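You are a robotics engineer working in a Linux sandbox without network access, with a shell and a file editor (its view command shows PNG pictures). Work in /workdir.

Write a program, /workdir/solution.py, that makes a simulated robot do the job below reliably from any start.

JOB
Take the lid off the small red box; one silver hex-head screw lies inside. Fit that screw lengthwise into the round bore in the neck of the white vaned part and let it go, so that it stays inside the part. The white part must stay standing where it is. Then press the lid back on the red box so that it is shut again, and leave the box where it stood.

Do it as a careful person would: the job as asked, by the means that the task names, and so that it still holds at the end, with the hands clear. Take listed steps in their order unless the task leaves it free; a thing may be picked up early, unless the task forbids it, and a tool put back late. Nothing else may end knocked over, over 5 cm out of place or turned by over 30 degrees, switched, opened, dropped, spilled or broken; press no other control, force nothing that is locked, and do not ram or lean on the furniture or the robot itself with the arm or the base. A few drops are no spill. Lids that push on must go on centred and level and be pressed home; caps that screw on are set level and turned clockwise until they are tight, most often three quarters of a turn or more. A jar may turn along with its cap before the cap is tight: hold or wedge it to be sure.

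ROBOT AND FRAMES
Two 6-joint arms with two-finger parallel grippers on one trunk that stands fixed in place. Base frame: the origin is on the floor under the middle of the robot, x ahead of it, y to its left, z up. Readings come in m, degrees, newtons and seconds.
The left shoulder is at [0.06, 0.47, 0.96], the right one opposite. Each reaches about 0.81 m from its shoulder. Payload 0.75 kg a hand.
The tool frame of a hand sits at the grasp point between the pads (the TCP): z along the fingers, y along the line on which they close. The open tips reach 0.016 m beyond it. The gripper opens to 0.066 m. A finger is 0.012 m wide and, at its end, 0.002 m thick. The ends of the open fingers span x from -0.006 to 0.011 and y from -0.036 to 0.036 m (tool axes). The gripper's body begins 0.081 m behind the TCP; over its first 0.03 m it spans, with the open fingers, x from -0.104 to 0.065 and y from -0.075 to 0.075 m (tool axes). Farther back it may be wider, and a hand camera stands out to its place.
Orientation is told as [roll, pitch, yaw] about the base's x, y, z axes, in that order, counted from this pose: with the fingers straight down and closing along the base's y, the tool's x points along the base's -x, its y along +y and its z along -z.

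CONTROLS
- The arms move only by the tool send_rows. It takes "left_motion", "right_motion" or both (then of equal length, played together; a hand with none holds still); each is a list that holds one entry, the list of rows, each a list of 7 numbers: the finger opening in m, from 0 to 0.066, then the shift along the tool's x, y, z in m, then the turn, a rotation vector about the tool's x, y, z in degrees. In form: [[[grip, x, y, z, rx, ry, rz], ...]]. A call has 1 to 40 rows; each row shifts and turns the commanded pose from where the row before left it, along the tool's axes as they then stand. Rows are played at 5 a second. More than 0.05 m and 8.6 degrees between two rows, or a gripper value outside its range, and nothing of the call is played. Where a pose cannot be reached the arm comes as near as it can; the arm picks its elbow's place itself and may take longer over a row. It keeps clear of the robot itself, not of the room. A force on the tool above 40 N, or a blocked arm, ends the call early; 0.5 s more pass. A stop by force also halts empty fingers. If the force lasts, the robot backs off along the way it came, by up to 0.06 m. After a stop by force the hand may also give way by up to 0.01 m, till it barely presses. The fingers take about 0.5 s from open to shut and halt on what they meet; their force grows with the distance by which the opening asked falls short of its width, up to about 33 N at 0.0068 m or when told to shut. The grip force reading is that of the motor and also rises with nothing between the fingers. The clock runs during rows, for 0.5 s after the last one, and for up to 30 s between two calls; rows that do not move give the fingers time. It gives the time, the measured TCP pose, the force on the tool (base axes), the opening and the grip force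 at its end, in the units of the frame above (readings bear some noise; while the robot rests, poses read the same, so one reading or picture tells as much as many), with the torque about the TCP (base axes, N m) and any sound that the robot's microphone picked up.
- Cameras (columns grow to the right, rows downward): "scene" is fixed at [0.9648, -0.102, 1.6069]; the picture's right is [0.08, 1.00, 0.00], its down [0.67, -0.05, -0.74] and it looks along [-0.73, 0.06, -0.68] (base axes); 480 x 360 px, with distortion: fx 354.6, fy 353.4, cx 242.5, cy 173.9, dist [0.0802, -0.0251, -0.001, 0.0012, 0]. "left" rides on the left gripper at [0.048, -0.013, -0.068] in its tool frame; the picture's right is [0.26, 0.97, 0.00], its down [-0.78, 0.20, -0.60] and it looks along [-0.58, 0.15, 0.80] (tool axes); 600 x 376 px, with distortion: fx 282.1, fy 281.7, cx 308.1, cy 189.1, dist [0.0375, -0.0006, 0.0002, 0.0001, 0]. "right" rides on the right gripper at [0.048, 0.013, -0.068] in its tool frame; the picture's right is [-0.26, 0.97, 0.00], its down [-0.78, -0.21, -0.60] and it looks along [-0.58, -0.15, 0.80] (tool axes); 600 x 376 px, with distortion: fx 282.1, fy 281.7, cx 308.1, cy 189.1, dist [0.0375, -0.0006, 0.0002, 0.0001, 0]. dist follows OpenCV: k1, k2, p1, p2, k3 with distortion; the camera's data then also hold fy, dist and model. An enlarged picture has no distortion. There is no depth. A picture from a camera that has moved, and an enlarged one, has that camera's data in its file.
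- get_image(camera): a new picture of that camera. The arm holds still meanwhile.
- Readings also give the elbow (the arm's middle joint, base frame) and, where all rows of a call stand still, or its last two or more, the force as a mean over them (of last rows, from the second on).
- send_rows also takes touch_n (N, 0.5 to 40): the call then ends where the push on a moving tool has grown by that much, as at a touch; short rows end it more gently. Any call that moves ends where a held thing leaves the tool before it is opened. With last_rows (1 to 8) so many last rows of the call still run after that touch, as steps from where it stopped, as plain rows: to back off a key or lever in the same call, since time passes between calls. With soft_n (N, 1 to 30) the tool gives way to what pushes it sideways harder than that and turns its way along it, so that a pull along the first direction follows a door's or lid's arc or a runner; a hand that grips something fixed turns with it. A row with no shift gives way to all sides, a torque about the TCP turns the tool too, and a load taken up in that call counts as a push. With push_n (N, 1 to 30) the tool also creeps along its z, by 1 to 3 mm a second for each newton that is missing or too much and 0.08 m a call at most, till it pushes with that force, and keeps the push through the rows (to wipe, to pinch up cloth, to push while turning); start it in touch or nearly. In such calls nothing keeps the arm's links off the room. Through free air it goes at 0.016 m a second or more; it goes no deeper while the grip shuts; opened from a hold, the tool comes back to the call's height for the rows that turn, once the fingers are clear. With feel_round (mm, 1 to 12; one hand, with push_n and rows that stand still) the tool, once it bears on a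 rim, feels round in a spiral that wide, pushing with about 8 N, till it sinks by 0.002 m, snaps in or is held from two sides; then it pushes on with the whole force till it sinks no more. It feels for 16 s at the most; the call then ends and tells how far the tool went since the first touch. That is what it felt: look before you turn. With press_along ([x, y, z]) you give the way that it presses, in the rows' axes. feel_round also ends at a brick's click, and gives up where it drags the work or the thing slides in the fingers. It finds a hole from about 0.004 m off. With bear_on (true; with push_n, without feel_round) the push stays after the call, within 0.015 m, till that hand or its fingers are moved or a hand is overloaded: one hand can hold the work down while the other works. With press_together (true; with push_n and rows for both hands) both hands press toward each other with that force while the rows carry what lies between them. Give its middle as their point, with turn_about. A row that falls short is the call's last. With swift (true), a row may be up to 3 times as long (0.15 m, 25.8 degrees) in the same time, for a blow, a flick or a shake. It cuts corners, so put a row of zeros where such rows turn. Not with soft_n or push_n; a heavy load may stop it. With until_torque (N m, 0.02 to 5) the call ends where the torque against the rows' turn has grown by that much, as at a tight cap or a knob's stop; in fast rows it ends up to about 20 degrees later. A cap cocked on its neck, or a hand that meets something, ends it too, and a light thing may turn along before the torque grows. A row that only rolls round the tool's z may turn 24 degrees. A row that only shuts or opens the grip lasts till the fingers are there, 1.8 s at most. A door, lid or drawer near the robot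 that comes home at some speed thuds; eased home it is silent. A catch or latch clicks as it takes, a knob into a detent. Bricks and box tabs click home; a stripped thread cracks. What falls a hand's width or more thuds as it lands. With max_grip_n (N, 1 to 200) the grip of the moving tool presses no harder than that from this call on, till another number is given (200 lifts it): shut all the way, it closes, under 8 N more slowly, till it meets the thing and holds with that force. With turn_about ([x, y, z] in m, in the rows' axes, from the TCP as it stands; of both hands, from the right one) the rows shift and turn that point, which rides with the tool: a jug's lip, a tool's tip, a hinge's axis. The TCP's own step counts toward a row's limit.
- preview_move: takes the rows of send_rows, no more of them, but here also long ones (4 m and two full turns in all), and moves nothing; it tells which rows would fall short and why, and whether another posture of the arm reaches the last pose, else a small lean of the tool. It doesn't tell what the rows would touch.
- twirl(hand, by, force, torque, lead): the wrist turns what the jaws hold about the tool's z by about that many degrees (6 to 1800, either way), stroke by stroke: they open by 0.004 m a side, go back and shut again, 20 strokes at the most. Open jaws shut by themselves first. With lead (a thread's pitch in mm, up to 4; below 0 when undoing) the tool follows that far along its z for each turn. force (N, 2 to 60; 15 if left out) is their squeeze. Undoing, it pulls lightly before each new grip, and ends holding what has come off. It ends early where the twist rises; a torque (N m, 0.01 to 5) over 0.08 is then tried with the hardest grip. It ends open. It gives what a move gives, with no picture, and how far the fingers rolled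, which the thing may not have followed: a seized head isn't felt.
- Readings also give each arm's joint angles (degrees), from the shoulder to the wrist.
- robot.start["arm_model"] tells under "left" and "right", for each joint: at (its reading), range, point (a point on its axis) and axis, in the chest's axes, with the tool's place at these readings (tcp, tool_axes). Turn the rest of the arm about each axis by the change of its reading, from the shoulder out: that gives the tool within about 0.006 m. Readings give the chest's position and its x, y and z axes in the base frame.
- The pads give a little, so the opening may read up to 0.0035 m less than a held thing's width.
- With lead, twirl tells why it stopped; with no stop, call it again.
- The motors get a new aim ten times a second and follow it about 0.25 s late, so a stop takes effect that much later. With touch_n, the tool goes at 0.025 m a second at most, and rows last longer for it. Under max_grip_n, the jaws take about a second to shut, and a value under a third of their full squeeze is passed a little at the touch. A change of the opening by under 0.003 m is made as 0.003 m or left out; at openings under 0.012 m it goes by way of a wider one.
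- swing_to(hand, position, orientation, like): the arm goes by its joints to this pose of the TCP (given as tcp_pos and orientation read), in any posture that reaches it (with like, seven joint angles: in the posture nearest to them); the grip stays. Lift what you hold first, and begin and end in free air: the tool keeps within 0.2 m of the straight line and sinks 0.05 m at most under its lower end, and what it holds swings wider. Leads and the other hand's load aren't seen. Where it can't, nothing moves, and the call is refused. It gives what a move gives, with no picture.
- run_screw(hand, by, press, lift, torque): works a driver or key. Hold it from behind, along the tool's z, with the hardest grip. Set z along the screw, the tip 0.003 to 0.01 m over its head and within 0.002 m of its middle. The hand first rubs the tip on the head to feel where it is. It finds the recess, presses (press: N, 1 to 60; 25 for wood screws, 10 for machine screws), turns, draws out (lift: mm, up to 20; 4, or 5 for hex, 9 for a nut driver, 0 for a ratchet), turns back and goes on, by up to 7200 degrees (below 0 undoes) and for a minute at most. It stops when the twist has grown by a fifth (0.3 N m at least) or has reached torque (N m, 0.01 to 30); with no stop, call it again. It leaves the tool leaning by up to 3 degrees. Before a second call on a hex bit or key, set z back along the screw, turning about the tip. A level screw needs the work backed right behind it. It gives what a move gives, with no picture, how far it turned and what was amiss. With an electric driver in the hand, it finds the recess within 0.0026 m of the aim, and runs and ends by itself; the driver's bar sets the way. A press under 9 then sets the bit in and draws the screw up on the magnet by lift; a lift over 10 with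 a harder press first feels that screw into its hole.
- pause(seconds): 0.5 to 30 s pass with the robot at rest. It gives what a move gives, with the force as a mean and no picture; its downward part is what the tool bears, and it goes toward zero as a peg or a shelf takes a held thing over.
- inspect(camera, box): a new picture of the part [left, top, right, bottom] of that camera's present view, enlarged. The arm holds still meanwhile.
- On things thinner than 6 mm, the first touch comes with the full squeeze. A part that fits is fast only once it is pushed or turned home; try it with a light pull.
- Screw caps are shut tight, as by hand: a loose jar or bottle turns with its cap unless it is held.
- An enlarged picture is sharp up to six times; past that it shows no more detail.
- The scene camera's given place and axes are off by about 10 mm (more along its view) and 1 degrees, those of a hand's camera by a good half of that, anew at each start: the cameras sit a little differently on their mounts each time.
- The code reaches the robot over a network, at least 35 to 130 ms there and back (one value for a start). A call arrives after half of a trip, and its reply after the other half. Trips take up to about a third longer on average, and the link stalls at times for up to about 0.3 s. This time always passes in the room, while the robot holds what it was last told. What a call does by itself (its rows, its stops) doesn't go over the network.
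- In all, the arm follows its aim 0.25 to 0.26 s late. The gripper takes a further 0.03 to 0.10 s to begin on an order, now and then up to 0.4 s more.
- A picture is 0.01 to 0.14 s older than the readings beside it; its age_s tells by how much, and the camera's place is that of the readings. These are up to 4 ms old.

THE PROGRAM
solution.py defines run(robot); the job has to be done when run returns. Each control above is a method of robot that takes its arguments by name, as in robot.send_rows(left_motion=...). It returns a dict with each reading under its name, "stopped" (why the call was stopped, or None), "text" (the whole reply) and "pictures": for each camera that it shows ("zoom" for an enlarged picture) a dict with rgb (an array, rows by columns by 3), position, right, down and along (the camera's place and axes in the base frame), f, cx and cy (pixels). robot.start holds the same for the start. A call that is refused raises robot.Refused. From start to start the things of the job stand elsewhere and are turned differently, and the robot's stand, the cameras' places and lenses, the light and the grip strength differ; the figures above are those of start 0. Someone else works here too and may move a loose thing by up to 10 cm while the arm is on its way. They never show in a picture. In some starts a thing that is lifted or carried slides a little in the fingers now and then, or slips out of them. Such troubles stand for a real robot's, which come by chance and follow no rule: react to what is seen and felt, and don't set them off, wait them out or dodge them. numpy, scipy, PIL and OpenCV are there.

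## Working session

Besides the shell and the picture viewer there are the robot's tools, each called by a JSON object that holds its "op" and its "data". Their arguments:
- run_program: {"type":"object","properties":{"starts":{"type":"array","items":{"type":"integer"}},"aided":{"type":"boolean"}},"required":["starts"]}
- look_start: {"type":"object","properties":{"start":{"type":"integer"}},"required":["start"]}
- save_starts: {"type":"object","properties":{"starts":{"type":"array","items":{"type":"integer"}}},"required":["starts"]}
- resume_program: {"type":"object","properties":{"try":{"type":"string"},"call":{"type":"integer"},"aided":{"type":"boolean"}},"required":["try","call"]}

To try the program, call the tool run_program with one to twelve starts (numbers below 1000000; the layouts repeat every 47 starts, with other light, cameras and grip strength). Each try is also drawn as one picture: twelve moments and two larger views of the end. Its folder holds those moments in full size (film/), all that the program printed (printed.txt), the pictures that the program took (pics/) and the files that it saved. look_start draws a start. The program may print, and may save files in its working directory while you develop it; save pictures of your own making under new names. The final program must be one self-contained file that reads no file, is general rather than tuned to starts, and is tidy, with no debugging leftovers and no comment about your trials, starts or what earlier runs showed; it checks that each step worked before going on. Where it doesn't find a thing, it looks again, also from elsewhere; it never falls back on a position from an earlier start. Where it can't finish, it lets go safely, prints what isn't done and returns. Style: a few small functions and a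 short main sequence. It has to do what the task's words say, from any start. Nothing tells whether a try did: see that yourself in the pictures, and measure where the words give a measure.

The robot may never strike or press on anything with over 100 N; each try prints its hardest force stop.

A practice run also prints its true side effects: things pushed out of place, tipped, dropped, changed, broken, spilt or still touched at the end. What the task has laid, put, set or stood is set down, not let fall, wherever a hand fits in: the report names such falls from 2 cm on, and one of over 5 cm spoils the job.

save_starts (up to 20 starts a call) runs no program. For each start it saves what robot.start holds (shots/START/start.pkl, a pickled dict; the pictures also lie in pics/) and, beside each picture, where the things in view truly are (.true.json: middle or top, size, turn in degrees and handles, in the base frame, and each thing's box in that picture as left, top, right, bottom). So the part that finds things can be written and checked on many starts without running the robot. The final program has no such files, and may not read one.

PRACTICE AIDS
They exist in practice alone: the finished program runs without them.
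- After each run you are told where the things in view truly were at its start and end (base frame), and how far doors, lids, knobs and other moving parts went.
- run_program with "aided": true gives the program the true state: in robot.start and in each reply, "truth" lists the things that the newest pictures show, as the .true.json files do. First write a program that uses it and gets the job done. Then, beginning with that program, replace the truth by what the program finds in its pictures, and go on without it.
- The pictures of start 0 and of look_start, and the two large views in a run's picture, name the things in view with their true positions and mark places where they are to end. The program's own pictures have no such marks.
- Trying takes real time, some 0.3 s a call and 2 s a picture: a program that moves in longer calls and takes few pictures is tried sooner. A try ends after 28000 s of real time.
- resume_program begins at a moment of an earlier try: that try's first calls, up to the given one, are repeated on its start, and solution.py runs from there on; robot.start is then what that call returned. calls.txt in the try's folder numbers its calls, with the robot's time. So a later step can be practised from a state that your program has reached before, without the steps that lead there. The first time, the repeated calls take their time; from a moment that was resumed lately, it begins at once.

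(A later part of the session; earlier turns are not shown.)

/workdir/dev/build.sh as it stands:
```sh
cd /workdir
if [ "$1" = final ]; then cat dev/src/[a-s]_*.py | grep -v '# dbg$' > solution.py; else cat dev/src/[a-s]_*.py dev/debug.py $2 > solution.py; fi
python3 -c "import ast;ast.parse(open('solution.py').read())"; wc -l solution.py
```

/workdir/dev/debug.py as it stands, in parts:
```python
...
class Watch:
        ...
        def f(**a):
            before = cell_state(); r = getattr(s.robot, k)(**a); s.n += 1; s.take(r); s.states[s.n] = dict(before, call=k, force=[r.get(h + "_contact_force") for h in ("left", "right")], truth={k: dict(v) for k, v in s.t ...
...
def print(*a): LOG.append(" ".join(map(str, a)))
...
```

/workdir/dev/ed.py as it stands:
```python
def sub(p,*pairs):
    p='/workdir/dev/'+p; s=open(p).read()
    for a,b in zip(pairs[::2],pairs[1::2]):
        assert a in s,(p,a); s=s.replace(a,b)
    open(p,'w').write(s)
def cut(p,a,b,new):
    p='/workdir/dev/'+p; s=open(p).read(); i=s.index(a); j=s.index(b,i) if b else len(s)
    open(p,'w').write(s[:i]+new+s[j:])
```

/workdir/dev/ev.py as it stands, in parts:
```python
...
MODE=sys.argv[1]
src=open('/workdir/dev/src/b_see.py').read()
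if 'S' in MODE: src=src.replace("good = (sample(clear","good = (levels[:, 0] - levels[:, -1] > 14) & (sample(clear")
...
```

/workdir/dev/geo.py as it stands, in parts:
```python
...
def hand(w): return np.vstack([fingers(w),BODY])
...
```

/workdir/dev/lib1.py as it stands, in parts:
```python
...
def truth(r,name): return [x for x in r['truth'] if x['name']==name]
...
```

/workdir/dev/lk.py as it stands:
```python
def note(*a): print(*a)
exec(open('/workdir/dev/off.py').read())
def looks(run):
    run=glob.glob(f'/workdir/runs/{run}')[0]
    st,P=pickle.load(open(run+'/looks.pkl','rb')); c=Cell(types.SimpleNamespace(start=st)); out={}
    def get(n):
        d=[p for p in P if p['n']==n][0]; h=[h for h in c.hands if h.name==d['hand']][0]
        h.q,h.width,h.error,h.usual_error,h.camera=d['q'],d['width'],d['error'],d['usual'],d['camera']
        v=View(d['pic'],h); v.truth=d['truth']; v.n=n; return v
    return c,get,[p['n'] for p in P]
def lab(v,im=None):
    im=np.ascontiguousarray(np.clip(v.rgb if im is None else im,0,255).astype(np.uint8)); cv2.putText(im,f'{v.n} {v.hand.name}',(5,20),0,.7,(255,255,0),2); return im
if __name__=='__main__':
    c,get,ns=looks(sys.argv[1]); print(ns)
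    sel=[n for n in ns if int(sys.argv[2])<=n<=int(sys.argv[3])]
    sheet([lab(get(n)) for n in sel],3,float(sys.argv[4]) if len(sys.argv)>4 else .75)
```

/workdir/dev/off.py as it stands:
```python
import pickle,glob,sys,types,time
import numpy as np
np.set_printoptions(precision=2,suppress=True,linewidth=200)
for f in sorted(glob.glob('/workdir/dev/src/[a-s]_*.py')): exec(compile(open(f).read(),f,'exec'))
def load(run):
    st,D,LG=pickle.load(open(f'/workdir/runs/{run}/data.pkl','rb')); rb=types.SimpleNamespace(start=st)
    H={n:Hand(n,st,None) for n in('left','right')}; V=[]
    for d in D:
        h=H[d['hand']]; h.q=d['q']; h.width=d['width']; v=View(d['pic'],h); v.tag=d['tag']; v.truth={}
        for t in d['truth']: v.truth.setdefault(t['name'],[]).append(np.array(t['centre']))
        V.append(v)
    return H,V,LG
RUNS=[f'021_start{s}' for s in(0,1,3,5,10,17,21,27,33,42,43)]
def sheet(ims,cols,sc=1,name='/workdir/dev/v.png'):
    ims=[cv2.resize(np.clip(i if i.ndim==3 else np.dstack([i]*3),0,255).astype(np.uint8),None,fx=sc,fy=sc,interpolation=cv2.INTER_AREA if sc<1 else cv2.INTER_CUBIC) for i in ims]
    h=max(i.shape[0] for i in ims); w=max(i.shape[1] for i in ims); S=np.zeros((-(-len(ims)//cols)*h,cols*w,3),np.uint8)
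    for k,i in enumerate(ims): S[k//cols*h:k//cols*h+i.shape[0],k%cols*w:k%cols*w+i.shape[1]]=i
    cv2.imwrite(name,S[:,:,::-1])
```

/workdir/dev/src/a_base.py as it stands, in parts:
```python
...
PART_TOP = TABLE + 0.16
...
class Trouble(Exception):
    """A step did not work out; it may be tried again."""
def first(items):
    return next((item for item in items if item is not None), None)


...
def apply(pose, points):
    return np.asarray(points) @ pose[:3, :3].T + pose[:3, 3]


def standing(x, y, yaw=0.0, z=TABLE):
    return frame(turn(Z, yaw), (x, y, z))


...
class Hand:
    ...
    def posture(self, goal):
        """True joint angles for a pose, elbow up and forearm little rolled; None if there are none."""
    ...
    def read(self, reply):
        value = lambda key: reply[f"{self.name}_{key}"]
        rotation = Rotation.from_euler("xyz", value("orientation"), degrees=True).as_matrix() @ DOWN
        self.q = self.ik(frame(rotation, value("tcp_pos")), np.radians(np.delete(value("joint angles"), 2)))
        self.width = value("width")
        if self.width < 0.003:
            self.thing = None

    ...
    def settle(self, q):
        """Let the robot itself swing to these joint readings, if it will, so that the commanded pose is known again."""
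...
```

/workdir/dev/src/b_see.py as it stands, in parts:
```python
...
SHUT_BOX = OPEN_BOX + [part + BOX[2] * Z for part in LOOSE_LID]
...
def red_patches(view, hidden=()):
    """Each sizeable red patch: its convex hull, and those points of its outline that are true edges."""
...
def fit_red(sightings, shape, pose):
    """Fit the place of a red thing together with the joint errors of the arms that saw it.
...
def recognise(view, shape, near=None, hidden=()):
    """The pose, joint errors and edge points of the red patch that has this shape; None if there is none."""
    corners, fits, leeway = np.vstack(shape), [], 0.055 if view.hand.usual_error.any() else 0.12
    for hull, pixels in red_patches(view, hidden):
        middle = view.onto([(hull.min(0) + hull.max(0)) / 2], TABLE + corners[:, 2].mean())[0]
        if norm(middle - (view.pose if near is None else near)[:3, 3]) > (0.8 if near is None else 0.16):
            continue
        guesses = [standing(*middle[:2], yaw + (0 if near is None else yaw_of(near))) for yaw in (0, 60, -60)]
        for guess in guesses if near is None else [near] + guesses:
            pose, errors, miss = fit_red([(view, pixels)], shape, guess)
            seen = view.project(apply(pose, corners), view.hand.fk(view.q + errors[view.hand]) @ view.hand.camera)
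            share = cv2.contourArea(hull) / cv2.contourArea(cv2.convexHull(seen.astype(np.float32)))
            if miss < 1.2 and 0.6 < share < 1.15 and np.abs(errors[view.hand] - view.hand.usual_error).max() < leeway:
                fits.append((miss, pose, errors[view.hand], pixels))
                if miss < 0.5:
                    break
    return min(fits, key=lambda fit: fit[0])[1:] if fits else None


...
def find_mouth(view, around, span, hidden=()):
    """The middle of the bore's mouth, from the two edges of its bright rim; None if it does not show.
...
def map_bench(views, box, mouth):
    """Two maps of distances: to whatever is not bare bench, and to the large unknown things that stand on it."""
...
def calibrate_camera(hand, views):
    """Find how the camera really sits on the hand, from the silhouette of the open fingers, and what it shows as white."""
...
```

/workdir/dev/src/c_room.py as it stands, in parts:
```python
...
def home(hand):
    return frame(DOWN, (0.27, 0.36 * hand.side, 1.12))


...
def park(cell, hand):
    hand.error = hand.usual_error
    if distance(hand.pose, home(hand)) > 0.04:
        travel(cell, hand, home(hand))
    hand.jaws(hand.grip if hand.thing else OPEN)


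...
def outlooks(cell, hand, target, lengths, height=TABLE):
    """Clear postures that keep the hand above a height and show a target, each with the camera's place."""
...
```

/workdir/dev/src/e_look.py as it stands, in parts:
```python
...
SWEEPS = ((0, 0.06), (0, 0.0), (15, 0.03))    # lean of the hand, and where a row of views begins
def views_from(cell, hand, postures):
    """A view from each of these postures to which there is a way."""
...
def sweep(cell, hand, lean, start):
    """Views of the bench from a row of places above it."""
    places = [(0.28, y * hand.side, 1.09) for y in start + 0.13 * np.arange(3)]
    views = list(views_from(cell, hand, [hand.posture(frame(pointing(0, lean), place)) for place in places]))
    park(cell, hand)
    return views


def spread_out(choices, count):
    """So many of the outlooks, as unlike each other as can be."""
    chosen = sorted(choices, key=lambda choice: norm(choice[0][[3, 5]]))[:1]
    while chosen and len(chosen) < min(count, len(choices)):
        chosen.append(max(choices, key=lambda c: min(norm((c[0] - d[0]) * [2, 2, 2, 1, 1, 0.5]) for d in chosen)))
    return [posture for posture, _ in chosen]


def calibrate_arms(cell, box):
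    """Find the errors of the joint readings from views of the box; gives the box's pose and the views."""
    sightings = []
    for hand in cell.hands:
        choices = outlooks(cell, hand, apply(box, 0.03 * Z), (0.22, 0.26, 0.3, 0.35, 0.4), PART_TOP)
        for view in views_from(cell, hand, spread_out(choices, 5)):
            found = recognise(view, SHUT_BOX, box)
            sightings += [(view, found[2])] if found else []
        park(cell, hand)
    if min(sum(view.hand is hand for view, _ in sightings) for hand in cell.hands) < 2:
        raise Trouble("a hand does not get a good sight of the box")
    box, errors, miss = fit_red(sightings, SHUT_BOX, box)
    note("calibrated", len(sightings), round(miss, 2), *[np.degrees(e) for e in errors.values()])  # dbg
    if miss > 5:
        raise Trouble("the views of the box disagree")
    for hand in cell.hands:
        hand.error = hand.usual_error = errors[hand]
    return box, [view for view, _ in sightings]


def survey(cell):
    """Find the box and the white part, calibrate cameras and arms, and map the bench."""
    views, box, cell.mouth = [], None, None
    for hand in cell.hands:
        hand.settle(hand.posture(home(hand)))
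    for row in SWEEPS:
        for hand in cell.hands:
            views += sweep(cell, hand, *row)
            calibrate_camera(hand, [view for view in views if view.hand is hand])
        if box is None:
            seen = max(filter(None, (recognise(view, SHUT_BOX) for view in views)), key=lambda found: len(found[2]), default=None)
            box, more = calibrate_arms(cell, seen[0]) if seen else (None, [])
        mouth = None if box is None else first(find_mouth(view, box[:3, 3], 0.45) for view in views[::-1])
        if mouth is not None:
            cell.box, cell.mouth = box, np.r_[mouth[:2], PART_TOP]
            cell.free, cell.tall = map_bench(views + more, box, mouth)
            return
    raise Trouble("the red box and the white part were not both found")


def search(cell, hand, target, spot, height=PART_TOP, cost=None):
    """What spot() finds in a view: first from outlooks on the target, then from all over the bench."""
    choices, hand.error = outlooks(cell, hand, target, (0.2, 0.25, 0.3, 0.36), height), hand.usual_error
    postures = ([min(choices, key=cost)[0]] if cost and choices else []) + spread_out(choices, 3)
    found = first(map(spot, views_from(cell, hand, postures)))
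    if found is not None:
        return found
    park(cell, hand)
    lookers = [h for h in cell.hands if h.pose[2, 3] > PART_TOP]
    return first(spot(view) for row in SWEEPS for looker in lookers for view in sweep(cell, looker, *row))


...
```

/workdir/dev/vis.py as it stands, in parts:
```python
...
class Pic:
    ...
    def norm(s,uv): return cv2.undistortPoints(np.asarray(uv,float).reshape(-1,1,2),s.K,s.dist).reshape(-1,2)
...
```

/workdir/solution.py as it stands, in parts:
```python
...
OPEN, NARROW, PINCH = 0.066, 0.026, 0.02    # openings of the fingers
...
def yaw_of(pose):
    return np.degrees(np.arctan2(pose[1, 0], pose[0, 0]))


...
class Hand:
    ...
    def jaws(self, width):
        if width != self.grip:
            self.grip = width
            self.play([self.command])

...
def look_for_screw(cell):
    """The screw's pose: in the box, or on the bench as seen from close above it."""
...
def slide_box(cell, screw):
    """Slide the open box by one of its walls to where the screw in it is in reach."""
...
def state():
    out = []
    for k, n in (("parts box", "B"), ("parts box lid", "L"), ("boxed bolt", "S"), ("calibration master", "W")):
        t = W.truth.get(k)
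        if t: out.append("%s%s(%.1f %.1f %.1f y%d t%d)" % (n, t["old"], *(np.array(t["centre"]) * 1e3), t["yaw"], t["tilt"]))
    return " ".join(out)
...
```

```bash
cd /workdir; for s in 168 169 171 172; do echo "== $s"; grep -E "DROP|screw|^take|^drop|Not done|TEXT|clear_hands:|slide|on wall" runs/130_start$s/log.txt | sed -E 's/L~?\([^)]*\) //; s/W~?\([^)]*\)//; s/\.0\b//g; s/ +/ /g' | cut -c1-170; done
```

```text
== 168
 TEXT 241 heard: pop
257 screw True [ 0.1 12.3] -1 B(521 -103 802 y-62 t0) S(514 -91 793 y-63 t0) 
266 at screw right [ 0. -15.7 17.5] [ -0.1 23.2 -52.1] [-0.1 -0.4 -0.2] B(521 -102 802 y-62 t0) S(515 -91 793 y-63 t0) 
268 gripped screw 0.0086 B(522 -102 802 y-62 t0) S(514 -91 793 y-63 t2) 
269 DROP [ -5.1 -20.4] 0
281 screw True [ 23.1 -22.7] 0.5 B(527 -101 802 y-63 t0) S(556 -110 791 y-65 t60) 
292 at screw right [ -3.3 -10.8 17.6] [ 23.5 -7.9 -51.3] [0.1 0.6 1.2] B(528 -100 802 y-61 t0) S(556 -108 791 y-64 t60) 
294 gripped screw 0.0085 B(529 -99 802 y-61 t0) S(557 -107 792 y-65 t61) 
295 DROP [-9.1 5.4] 36
306 screw True [21.9 6.4] -1 B(529 -98 802 y-61 t0) S(545 -80 789 y-58 t172) 
316 at screw right [ -3.4 -18. 18.1] [ 22.7 0. -52.3] [-0.7 -0.1 0.8] B(531 -97 802 y-61 t0) S(546 -81 789 y-58 t172) 
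318 gripped screw 0.0086 B(530 -97 802 y-61 t0) S(547 -79 791 y-59 t171) 
 TEXT 319 stopped in row 5 (right hand): the held thing left the tool; the commanded pose is now the measured one
take: stopped in row 5 (right hand): the held thing left the tool; the commanded pose is now the measured one
328 screw True [20.1 2.6] -6.7 B(535 -94 802 y-64 t0) S(552 -81 789 y-67 t172) 
338 at screw right [ -3.1 -18. 18. ] [ 20.8 0. -53.1] [-0.3 0.6 1.1] B(535 -94 802 y-64 t0) S(552 -81 789 y-67 t172) 
340 gripped screw 0.0086 B(541 -89 802 y-68 t0) S(553 -80 790 y-69 t171) 
 TEXT 341 stopped in row 5 (right hand): the held thing left the tool; the commanded pose is now the measured one
take: stopped in row 5 (right hand): the held thing left the tool; the commanded pose is now the measured one
350 screw True [23.5 1.4] -1 B(541 -89 802 y-68 t0) S(563 -77 789 y-64 t172) 
360 at screw right [ -3.8 -13.2 18.4] [ 24. 7.9 -51.1] [-0.4 -0.5 1.4] B(545 -90 802 y-66 t0) S(565 -78 789 y-64 t172) 
362 gripped screw 0.0085 B(544 -90 802 y-67 t0) S(564 -78 789 y-66 t171) 
363 DROP [-22.8 4.3] 3
373 screw True [-3. -4.] -52.6 B(536 -94 802 y-68 t0) S(535 -99 789 y-117 t172) 
383 at screw right [-0.2 1.8 17.5] [ 1.6 7.9 -56.4] [-1.3 -0.4 -0.7] B(531 -95 802 y-68 t0) S(531 -100 789 y-117 t172) 
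385 gripped screw 0.0086 B(536 -98 802 y-67 t0) S(532 -101 789 y-119 t172) 
386 DROP [ 4.4 -38.1] 270
== 169
 TEXT 62 heard: pop
 90 screw True [-0.8 14.7] -1.1 B(435 48 802 y-91 t0) S(436 62 793 y-90 t0) 
101 at screw left [ 0.2 -18. 17.1] [ -1.2 0. -57. ] [-0.1 0.3 -0.5] B(435 48 802 y-91 t0) S(436 62 793 y-90 t0) 
103 gripped screw 0.0084 B(435 48 802 y-91 t0) S(433 62 793 y-94 t1) 
104 DROP [-21. -5.9] -4
114 screw True [-21.3 -4.4] -5.6 B(435 48 802 y-91 t0) S(414 43 793 y-96 t0) 
130 at screw left [ 1.7 -9.8 16.7] [-12.8 -15.7 -53.3] [ 0. -0.7 0.3] B(429 46 802 y-90 t0) S(409 40 793 y-95 t0) 
132 gripped screw 0.0084 B(429 46 802 y-90 t0) S(412 40 793 y-98 t6) 
133 DROP [-4.1 21.6] -1
144 screw True [-14.6 16.2] -3.2 B(421 47 802 y-86 t0) S(405 61 790 y-93 t120) 
167 at screw left [ 2.6 -16.8 18.2] [-16.7 -7.9 -53.9] [ 0.8 -1.6 0.6] B(422 44 802 y-86 t0) S(406 58 790 y-92 t120) 
169 gripped screw 0.0084 B(422 44 802 y-86 t0) S(405 59 790 y-94 t126) 
170 DROP [ 9.8 -6.7] 151
181 screw True [-9.3 16.5] 141.8 B(419 44 802 y-86 t0) S(407 60 792 y56 t100) 
196 at screw left [-0.7 -6.2 17.7] [ 4.7 7.9 -56.2] [ 0.4 -0.8 -0.1] B(419 44 802 y-87 t0) S(408 60 792 y56 t100) 
198 gripped screw 0.0084 B(418 45 802 y-86 t0) S(407 60 792 y60 t95) 
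199 DROP [-7.9 20.1] 184
== 171
 TEXT 114 heard: pop
130 screw True [ 0.7 14.3] -3.9 B(443 -98 802 y-67 t0) S(437 -83 793 y-70 t0) 
146 at screw right [ 0. -13.2 17.4] [ -0.3 7.9 -56.4] [ 0.2 -1.3 -0.7] B(444 -99 802 y-68 t0) S(438 -84 793 y-70 t0) 
148 gripped screw 0.0084 B(444 -99 802 y-68 t0) S(438 -84 793 y-72 t0) 
149 DROP [-2.9 -6.9] 273
159 screw True [ -5.4 -28. ] -70.8 B(448 -110 802 y-71 t0) S(453 -140 792 y-136 t60) 
175 at screw right [-1.9 3. 17.8] [ 13. 0. -55.5] [-0. -0.4 -0.1] B(448 -111 802 y-71 t0) S(452 -140 792 y-136 t60) 
177 gripped screw 0.0084 B(448 -110 802 y-71 t0) S(453 -141 792 y-138 t61) 
178 DROP [ 3.3 15.7] 279
190 screw True [-2.6 2.1] -88.6 B(447 -110 802 y-71 t0) S(444 -111 790 y-153 t119) 
206 at screw right [ 0.3 -10.8 16.7] [ -2.4 -7.9 -56.4] [-0.2 -0.7 -1.1] B(448 -112 802 y-71 t0) S(445 -112 790 y-153 t119) 
208 gripped screw 0.0084 B(448 -106 802 y-73 t0) S(446 -111 790 y-156 t119) 
209 DROP [ 9.9 19.5] -6
219 screw True [2.7 9.8] -7.7 B(448 -106 802 y-73 t0) S(449 -95 790 y-74 t119) 
231 at screw right [ -0.2 -12. 17.1] [ 1.5 0. -57. ] [-2.6 0.1 -2.2] B(447 -105 802 y-73 t0) S(448 -94 790 y-74 t119) 
233 gripped screw 0.0084 B(447 -105 802 y-73 t0) S(447 -93 792 y-77 t119) 
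234 DROP [ 3.7 38. ] 272
== 172
 TEXT 130 heard: pop
146 screw True [ 2.4 14.4] -7.8 B(442 -22 802 y-57 t0) S(434 -8 793 y-63 t0) 
161 at screw right [ -0.1 -13.2 17.4] [ 0.4 7.9 -56.4] [-0.3 0.4 -0.4] B(442 -22 802 y-57 t0) S(434 -7 793 y-63 t0) 
163 gripped screw 0.0084 B(442 -21 802 y-57 t0) S(435 -7 793 y-65 t0) 
164 DROP [ 3.3 -10.5] 292
175 screw True [ -6.7 -15.3] -58.4 B(441 -23 802 y-58 t0) S(443 -39 793 y-114 t0) 
189 at screw right [-0.8 3. 17.4] [ 5.4 0. -56.7] [0.7 0.3 2.1] B(438 -25 802 y-56 t0) S(440 -40 793 y-112 t0) 
191 gripped screw 0.0084 B(438 -24 802 y-56 t0) S(444 -42 793 y-117 t1) 
192 DROP [-20.7 -12.7] 363
202 screw True [-17.4 -24. ] 0.9 B(438 -25 802 y-56 t0) S(435 -53 793 y-56 t0) 
222 at screw left [ 2.2 -8.8 16.1] [-17.4 -23.2 -49.1] [-0.4 1. 0.2] B(434 -29 802 y-56 t0) S(431 -58 793 y-56 t0) 
224 gripped screw 0.0081 B(434 -29 802 y-55 t0) S(434 -56 793 y-56 t8) 
225 DROP [ -3.8 -10.5] 86
246 screw True [ 6.8 -39.5] 87.4 B(437 -31 802 y-55 t0) S(464 -61 789 y30 t172) 
266 at screw left [ 3.6 -3.8 17.7] [-25.6 -7.9 -50.3] [-0.1 0.1 1.1] B(438 -34 802 y-55 t0) S(464 -63 789 y29 t172) 
268 gripped screw 0.0081 B(438 -34 802 y-55 t0) S(465 -64 790 y32 t169) 
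269 DROP [-1.9 1. ] 116
```

```bash
cd /workdir && head -30 runs/130_start168/log.txt | cut -c1-200; cat > /tmp/a.py <<'E'
exec(open('/workdir/dev/lk.py').read().split("if __name__")[0])
c,get,ns=looks('130_start168'); print(ns[:30])
ims=[]
for n in ns[:16]:
    v=get(n); b=v.truth['parts box']; box=standing(*b['centre'][:2],b['yaw']+90)
    r=recognise(v,SHUT_BOX,box); print(n,v.hand.name,r and (np.degrees(r[1]),len(r[2])),[len(p[1]) for p in red_patches(v)])
    ims.append(lab(v))
sheet(ims,4,.7)
E
python3 /tmp/a.py
```

```text
 24     route left 2
 38     route right 2
survey: a hand does not get a good sight of the box
 40      B(545.0 -50.0 802.0 y-90 t0) L~(545.0 -50.0 835.0 y-90 t0) W(430.0 162.0 860.0 y73 t0)
 42 done clear_hands B(545.0 -50.0 802.0 y-90 t0) L~(545.0 -50.0 835.0 y-90 t0) W(430.0 162.0 860.0 y73 t0)
 66     route left 2
survey: a hand does not get a good sight of the box
 83      B(545.0 -50.0 802.0 y-90 t0) L~(545.0 -50.0 835.0 y-90 t0) W(430.0 162.0 860.0 y73 t0)
 85 done clear_hands B(545.0 -50.0 802.0 y-90 t0) L~(545.0 -50.0 835.0 y-90 t0) W(430.0 162.0 860.0 y73 t0)
108     route left 2
survey: a hand does not get a good sight of the box
124      B(545.0 -50.0 802.0 y-90 t0) L~(545.0 -50.0 835.0 y-90 t0) W(430.0 162.0 860.0 y73 t0)
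126 done clear_hands B(545.0 -50.0 802.0 y-90 t0) L~(545.0 -50.0 835.0 y-90 t0) W(430.0 162.0 860.0 y73 t0)
168 calibrated 10 0.62 [-1.9 -0.   0.1  4.4  0.3 -1.3] [-0.2 -0.2  0.4  0.8 -0.5 -1.1]
168    mouth [316.4  82.6 946.2] 0.06 0.12 False
168    mouth [430.1 162.8 938. ] 0.44 0.94 True
168 done survey B(545.0 -50.0 802.0 y-90 t0) L~(545.0 -50.0 835.0 y-90 t0) W(430.0 162.0 860.0 y73 t0)
168 carry right [-30. -60.] 20
171    mouth [431.1 164.4 938.5] 0.45 0.85 True
183   located box right [-3.6 -3.9] -0.2 [ 0.  -0.2  0.1  0.2  0.9 -0.1] ('off', array([-2.3, -2.2]))
190   gripped lid 0.0491 B(545.0 -48.0 804.0 y-90 t0) L(545.0 -48.0 837.0 y-90 t0) W(430.0 162.0 860.0 y73 t0)
198 plan right [ 53.6  48.6  81.7  34.3 -18.9  39.9] 66 0
200   located box right [7.1 5.4] -0.5 [ 0.  -0.1  0.   0.   0.1 -0. ] ('off', array([0.4, 1.1]))
207   gripped lid 0.049 B(523.0 -102.0 802.0 y-70 t0) L(523.0 -102.0 835.0 y-70 t0) W(430.0 162.0 860.0 y73 t0)
209    mouth [430.7 163.  937.5] 0.37 0.68 True
209     route left 2
227   located box left [2.3 0.7] 1.1 [ 0.   0.1 -0.1  0.  -0.2  0.1] ('off', array([ 3.7, -0.2]))
233   pry from B(522.0 -102.0 804.0 y-70 t0) L(523.0 -102.0 837.0 y-70 t0) W(430.0 162.0 860.0 y73 t0)
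234   pry 5 0 4 [4.1 0.5 3.2] B(524.0 -104.0 804.0 y-70 t0) L(524.0 -104.0 836.0 y-70 t0) W(43
235   pry 8 0 4 [6.8 1.8 5.8] B(526.0 -107.0 803.0 y-71 t1) L(526.0 -106.0 836.0 y-71 t1) W(43
[4, 6, 8, 11, 13, 15, 18, 20, 22, 24, 27, 30, 32, 35, 38, 46, 48, 50, 53, 55, 57, 60, 62, 64, 66, 70, 72, 75, 78, 81]
4 left (array([-0.13,  0.6 ,  0.19,  2.99, -0.21,  0.01]), 144) [144]
6 left None []
8 left None []
11 right (array([ 0.  ,  1.27,  0.16,  0.03, -1.88, -0.  ]), 95) [95]
13 right None [109]
15 right None []
18 left None [122]
20 left (array([-0.25, -0.08,  0.14,  6.75,  0.72,  0.07]), 119) [119]
22 left None [111]
24 left (array([-0.25, -0.1 ,  0.19,  4.25,  0.81, -0.34]), 105) [105]
27 right None [100]
30 right None [92]
32 right (array([-0.01,  0.92,  0.24,  1.03, -3.33,  0.17]), 107) [107]
35 right (array([ 0.03,  1.08,  0.29,  1.13, -3.  ,  0.51]), 134) [134]
38 right (array([-0.02,  0.04,  0.09, -0.04,  0.17, -0.05]), 101) [101]
46 left (array([ 0.29, -0.68, -0.91, -6.1 , -0.87, -0.12]), 125) [125]
```

View /workdir/dev/v.png

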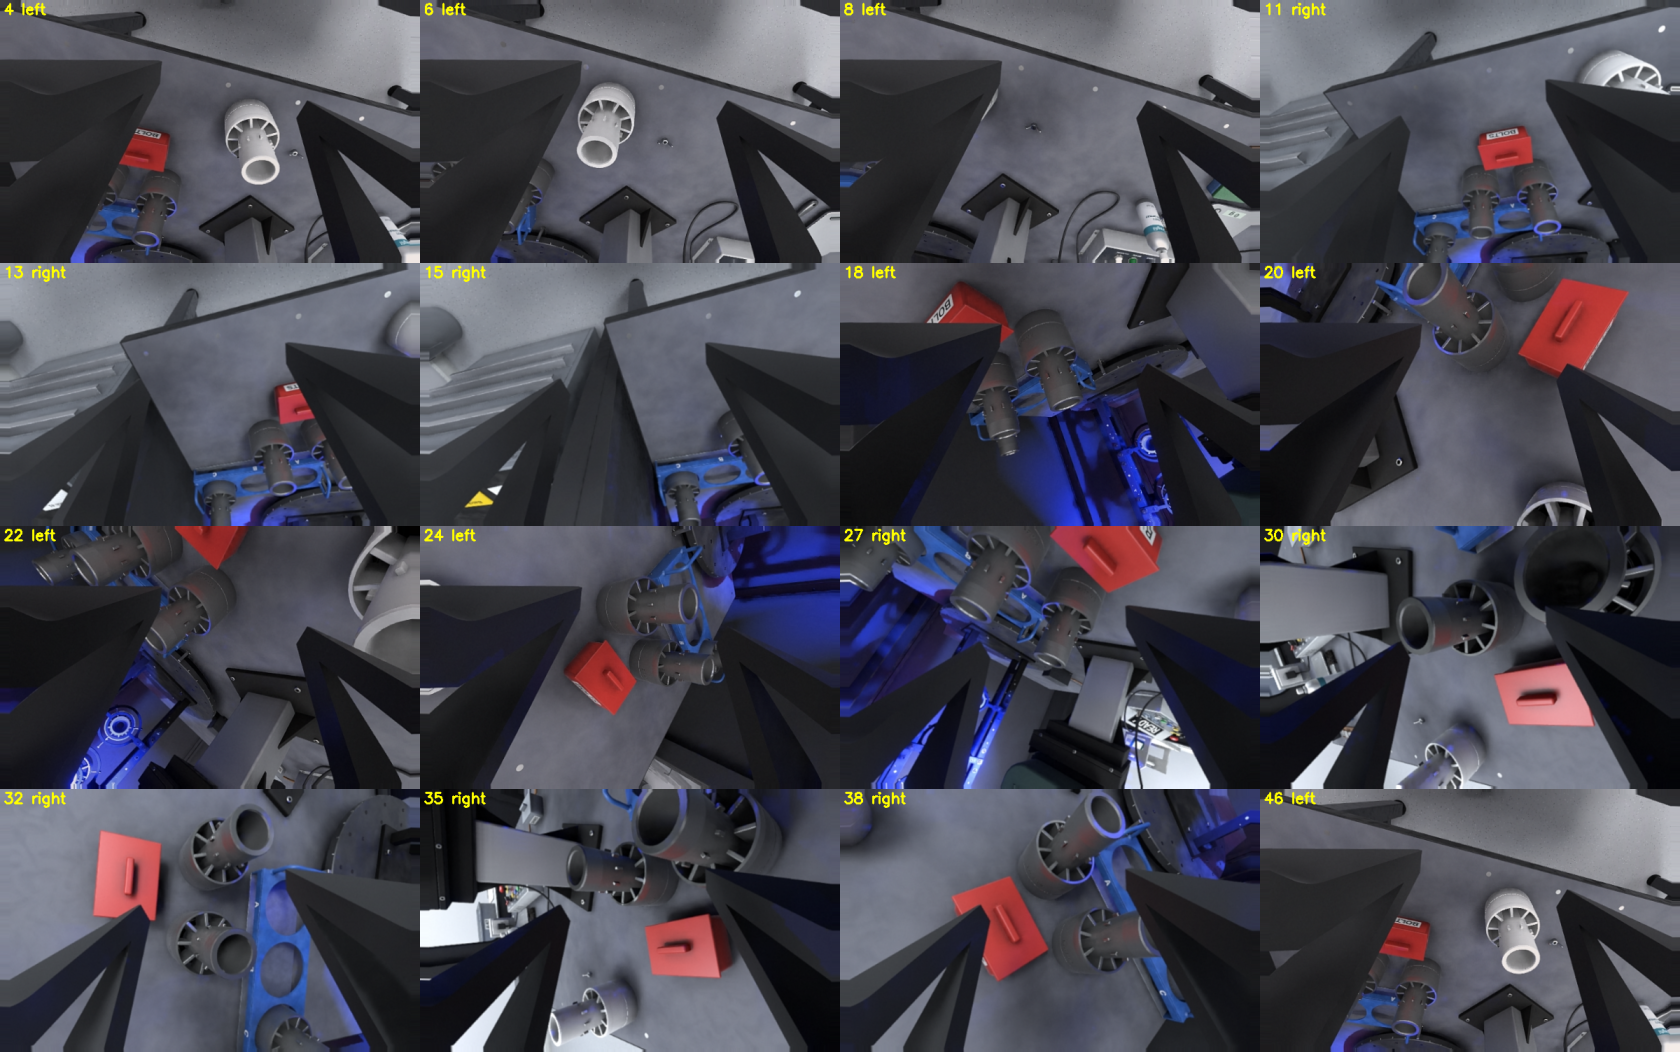

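```bash
cd /workdir && python3 - <<'E'
exec(open('/workdir/dev/ed.py').read())
sub('src/b_see.py','''"""The pose, joint errors and edge points of the red patch that has this shape; None if there is none."""''',
 '''"""The pose, joint errors, edge points and visible share of the red patch that has this shape; None if there is none."""''',
 'fits.append((miss, pose, errors[view.hand], pixels))','fits.append((miss, pose, errors[view.hand], pixels, share))')
cut('src/e_look.py','def calibrate_arms(','def search(','''def calibrate_arms(cell, box):
    """Find the errors of the joint readings from views of the box; gives the box's pose, or None, and the views."""
    sightings = []
    for hand in cell.hands:
        choices = outlooks(cell, hand, apply(box, 0.03 * Z), (0.22, 0.26, 0.3, 0.35, 0.4), PART_TOP)
        for view in views_from(cell, hand, spread_out(choices, 5)):
            found = recognise(view, SHUT_BOX, box)
            sightings += [(view, found[2])] if found else []
        park(cell, hand)
    if min(sum(view.hand is hand for view, _ in sightings) for hand in cell.hands) < 2:
        note("poor sight", len(sightings))  # dbg
        return None, []
    box, errors, miss = fit_red(sightings, SHUT_BOX, box)
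    note("calibrated", len(sightings), round(miss, 2), *[np.degrees(e) for e in errors.values()])  # dbg
    if miss > 5:
        return None, []
    for hand in cell.hands:
        hand.error = hand.usual_error = errors[hand]
    return box, [view for view, _ in sightings]


def survey(cell):
    """Find the box and the white part, calibrate cameras and arms, and map the bench."""
    views, box, cell.mouth = [], None, None
    for hand in cell.hands:
        hand.settle(hand.posture(home(hand)))
    for row in SWEEPS:
        old = len(views)
        for hand in cell.hands:
            views += sweep(cell, hand, *row)
            calibrate_camera(hand, [view for view in views if view.hand is hand])
        if box is None:
            seen = max(filter(None, (recognise(view, SHUT_BOX) for view in views[old:])), key=lambda found: found[3], default=None)
            box, more = calibrate_arms(cell, seen[0]) if seen else (None, [])
        mouth = None if box is None else first(find_mouth(view, box[:3, 3], 0.45) for view in views[::-1])
        if mouth is not None:
            cell.box, cell.mouth = box, np.r_[mouth[:2], PART_TOP]
            cell.free, cell.tall = map_bench(views + more, box, mouth)
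            return
    raise Trouble("the red box and the white part were not both found")


''')
E
cat > /tmp/a.py <<'E'
def note(*a): pass
exec(open('/workdir/dev/lk.py').read().split("if __name__")[0].replace('def note(*a): print(*a)',''))
out=[]
for run in sorted(glob.glob('/workdir/runs/12[4-9]_start*')+glob.glob('/workdir/runs/130_start*')):
    c,get,ns=looks(run.split('/')[-1]); V=[get(n) for n in ns[:6]]
    for h in c.hands: calibrate_camera(h,[v for v in V if v.hand is h])
    b=V[0].truth['parts box']['centre']; F=[f for f in (recognise(v,SHUT_BOX) for v in V) if f]
    e=lambda f: round(norm(f[0][:2,3]-b[:2])*1e3)
    if not F: print(run[-12:],'none'); continue
    old,new=max(F,key=lambda f:len(f[2])),max(F,key=lambda f:f[3]); out.append((e(old),e(new)))
    if max(out[-1])>35: print(run[-12:],out[-1],[(e(f),round(f[3],2)) for f in F],flush=True)
print(np.mean(out,0),np.max(out,0))
E
time python3 /tmp/a.py
```

```text
125_start135 (36, 36) [(36, 0.99)]
130_start168 (154, 154) [(154, 1.08), (4, 1.01)]
130_start172 (36, 2) [(2, 1.0), (36, 0.65)]
[15.95 13.29] [154 154]
real	1m19.105s
user	1m14.343s
sys	0m4.380s
```

```bash
cd /workdir && python3 - <<'E'
s=open('/tmp/a.py').read()
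s=s.replace("old,new=max(F,key=lambda f:len(f[2])),max(F,key=lambda f:f[3]); out.append((e(old),e(new)))","out.append([e(min(F,key=k)) for k in (lambda f:norm(f[1]),lambda f:abs(f[3]-1),lambda f:abs(f[3]-1)+norm(f[1]))])").replace("round(f[3],2))","round(f[3],2),round(norm(f[1]),3))")
open('/tmp/a.py','w').write(s)
E
python3 /tmp/a.py
```

```text
125_start135 [36, 36, 36] [(36, 0.99, np.float64(0.112))]
[10.22 10.45 10.56] [36 36 36]
```

```bash
cd /workdir && python3 - <<'E'
exec(open('/workdir/dev/ed.py').read())
sub('src/b_see.py','''"""The pose, joint errors, edge points and visible share of the red patch that has this shape; None if there is none."""''',
 '''"""The pose, joint errors and edge points of the red patch that has this shape; None if there is none."""''',
 'fits.append((miss, pose, errors[view.hand], pixels, share))','fits.append((miss, pose, errors[view.hand], pixels))')
sub('src/e_look.py','seen = max(filter(None, (recognise(view, SHUT_BOX) for view in views[old:])), key=lambda found: found[3], default=None)',
 'seen = min(filter(None, (recognise(view, SHUT_BOX) for view in views[old:])), key=lambda found: norm(found[1]), default=None)')
E
cat > dev/x_inj.py <<'E'
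DONE=set()
def once(k):
    if k in DONE: return False
    DONE.add(k); return True
def slip(hand):
    note("INJECT", state()); hand.jaws(OPEN); hand.thing=None; raise Trouble("injected")
_lay=lay_down
def lay_down(cell,hand):
    if hand.thing=="lid" and once("a"): slip(hand)
    _lay(cell,hand)
_see=see_held_lid
def see_held_lid(cell,hand):
    if once("b"): slip(hand)
    _see(cell,hand)
    if once("c"): slip(hand)
_take=take_screw
def take_screw(cell):
    if once("d"):
        slide_box(cell,look_for_screw(cell)); note("slid",cell.box[:2,3]*1e3,yaw_of(cell.box),state()); raise Trouble("slid")
    return _take(cell)
E
bash dev/build.sh; cat dev/x_inj.py >> solution.py
```

```text
1715 solution.py
```

{"op": "run_program", "data": {"starts": [168,173,174,175], "aided": true}}

```text
start 168: the program ran to its end; ended at 3124 s after 1287 calls; force stops 0; side effects: red box was pushed out of place; picture: runs/131_start168/film.png
truly, at the start (base frame, m): parts box middle [0.545, -0.05, 0.802], turned -90.0 degrees; calibration master middle [0.43, 0.162, 0.86], turned 73.0 degrees; parts box lid middle [0.545, -0.05, 0.835], turned -90.0 degrees; data plug middle [0.65, 0.276, 1.226], turned -120.0 degrees; wing nut middle [0.485, 0.3, 0.79], turned -90.0 degrees
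truly, at the end (base frame, m): parts box middle [0.473, -0.027, 0.802], turned -88.0 degrees; boxed bolt middle [0.473, -0.009, 0.793], turned -89.0 degrees; calibration master middle [0.423, 0.255, 0.86], turned 69.0 degrees; green data cable middle [0.654, 0.341, 1.241]; wing nut middle [0.485, 0.3, 0.79], turned -90.0 degrees; data plug middle [0.65, 0.276, 1.226], turned -120.0 degrees; grey trigger cable middle [0.654, 0.332, 1.27]; trigger plug middle [0.659, 0.281, 1.268], turned -120.0 degrees
truly, parts that move: camera box data socket slides from 0 (shut) to 0 (open) mm: -0 at the start, -0 to -0 on the way, -0 at the end
take_lid_off: something has moved beside the white part
take_lid_off: injected
take_lid_off: the box is not to be seen
take_lid_off: the box is not to be seen
take_lid_off: the box is not where it was
take_lid_off: the box is not where it was
fit_screw: the screw is not to be seen
fit_screw: the screw is not to be seen
fit_screw: the screw is not to be seen
fit_screw: the screw is not to be seen
fit_screw: the screw is not to be seen
fit_screw: the screw is not to be seen
fit_screw: the screw is not to be seen
Not done: fit_screw
put_lid_on: the box is not to be seen
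put_lid_on: the box is not to be seen
put_lid_on: the box is not to be seen
put_lid_on: the box is not to be seen
put_lid_on: the box is not to be seen
put_lid_on: the box is not to be seen
put_lid_on: the box is not to be seen
Not done: put_lid_on
cpu 159 sim 3124.0 calls 1287 | B(473.0 -27.0 802.0 y-88 t0) L~(457.0 2.0 835.0 y-91 t0) S(473.0 -9.0 793.0 y-89 t0) W(423.0 255.0 860.0 y69 t0)

start 173: the program ran to its end; ended at 1373 s after 642 calls; force stops 0; side effects: red box was pushed out of place; picture: runs/131_start173/film.png
truly, at the start (base frame, m): parts box middle [0.38, -0.087, 0.802], turned -90.0 degrees; calibration master middle [0.333, 0.167, 0.86], turned -18.0 degrees; parts box lid middle [0.38, -0.087, 0.835], turned -90.0 degrees; wing nut middle [0.32, 0.263, 0.79], turned -90.0 degrees; swirler casting middle [0.56, -0.085, 0.86], turned 170.0 degrees; swirler casting middle [0.57, 0.055, 0.86], turned -170.0 degrees
truly, at the end (base frame, m): parts box middle [0.303, -0.052, 0.802], turned -91.0 degrees; calibration master middle [0.333, 0.167, 0.86], turned -18.0 degrees; wing nut middle [0.32, 0.263, 0.79], turned -90.0 degrees; parts box lid middle [0.287, -0.042, 0.835], turned -91.0 degrees
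take_lid_off: injected
take_lid_off: the box is not where it was
fit_screw: slid
put_lid_on: injected
put_lid_on: injected
put_lid_on: the box is not where it was
put_lid_on: the box is not to be seen
put_lid_on: the box is not to be seen
put_lid_on: the box is not where it was
put_lid_on: the box is not where it was
Not done: put_lid_on
cpu 47 sim 1372.8 calls 642 | B(303.0 -52.0 802.0 y-91 t0) L(287.0 -42.0 835.0 y-91 t0) S~(331.0 163.0 834.0 y-110 t94) W(333.0 167.0 860.0 y-18 t0)

start 174: the program ran to its end; ended at 2882 s after 1309 calls; force stops 0; side effects: red box was pushed out of place; picture: runs/131_start174/film.png
truly, at the start (base frame, m): parts box middle [0.43, -0.234, 0.802], turned -90.0 degrees; calibration master middle [0.375, -0.003, 0.86], turned -166.0 degrees; grey trigger cable middle [0.604, 0.332, 1.27]; parts box lid middle [0.43, -0.234, 0.835], turned -90.0 degrees; spray can button middle [0.605, 0.665, 0.927], slid to -0.0 (shut 0.0, open 0.004)
truly, at the end (base frame, m): parts box middle [0.5, -0.093, 0.802], turned -75.0 degrees; calibration master middle [0.375, -0.003, 0.86], turned -166.0 degrees; grey trigger cable middle [0.604, 0.332, 1.27]; wing nut middle [0.37, 0.116, 0.79], turned -90.0 degrees
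truly, parts that move: spray can button slides from 0 (shut) to 4 (open) mm: -0 at the start, -0 to -0 on the way, -0 at the end
take_lid_off: injected
take_lid_off: the box is not where it was
take_lid_off: the box is not where it was
take_lid_off: the box is not where it was
take_lid_off: the box is not where it was
take_lid_off: the box is not where it was
take_lid_off: the box is not where it was
Not done: take_lid_off
put_lid_on: the box is not where it was
put_lid_on: the box is not where it was
put_lid_on: the box is not where it was
put_lid_on: the box is not where it was
put_lid_on: the box is not where it was
put_lid_on: the box is not where it was
put_lid_on: the fingers missed the lid
Not done: put_lid_on
cpu 109 sim 2882.2 calls 1309 | B(500.0 -93.0 802.0 y-75 t0) L~(489.0 -83.0 835.0 y-70 t0) W(375.0 -3.0 860.0 y-166 t0)

start 175: the program ran to its end; ended at 2596 s after 1173 calls; force stops 0; side effects: red box was pushed out of place; picture: runs/131_start175/film.png
truly, at the start (base frame, m): parts box middle [0.43, -0.141, 0.802], turned -90.0 degrees; calibration master middle [0.469, 0.104, 0.86], turned -176.0 degrees; parts box lid middle [0.43, -0.141, 0.835], turned -90.0 degrees; wing nut middle [0.37, 0.209, 0.79], turned -90.0 degrees; swirler casting middle [0.61, -0.135, 0.86], turned 170.0 degrees
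truly, at the end (base frame, m): parts box middle [0.446, -0.144, 0.802], turned -48.0 degrees; calibration master middle [0.404, 0.091, 0.86], turned -177.0 degrees; wing nut middle [0.37, 0.209, 0.79], turned -90.0 degrees; parts box lid middle [0.436, -0.132, 0.835], turned -51.0 degrees
truly, parts that move: camera box data socket slides from 0 (shut) to 0 (open) mm: -0 at the start, -0 to -0 on the way, -0 at the end
take_lid_off: something has moved beside the white part
take_lid_off: injected
take_lid_off: the box is not where it was
take_lid_off: the box is not where it was
fit_screw: the screw is not to be seen
fit_screw: the screw is not to be seen
fit_screw: the screw is not to be seen
fit_screw: the screw is not to be seen
fit_screw: the screw is not to be seen
fit_screw: the screw is not to be seen
fit_screw: the screw is not to be seen
Not done: fit_screw
put_lid_on: the box is not where it was
put_lid_on: the lid is not to be seen
put_lid_on: the lid is not to be seen
put_lid_on: the lid is not to be seen
put_lid_on: the lid is not to be seen
put_lid_on: the box is not where it was
put_lid_on: the lid is not to be seen
Not done: put_lid_on
cpu 102 sim 2595.7 calls 1173 | B(446.0 -144.0 802.0 y-48 t0) L(436.0 -132.0 835.0 y-51 t0) W(404.0 91.0 860.0 y-177 t0)
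```

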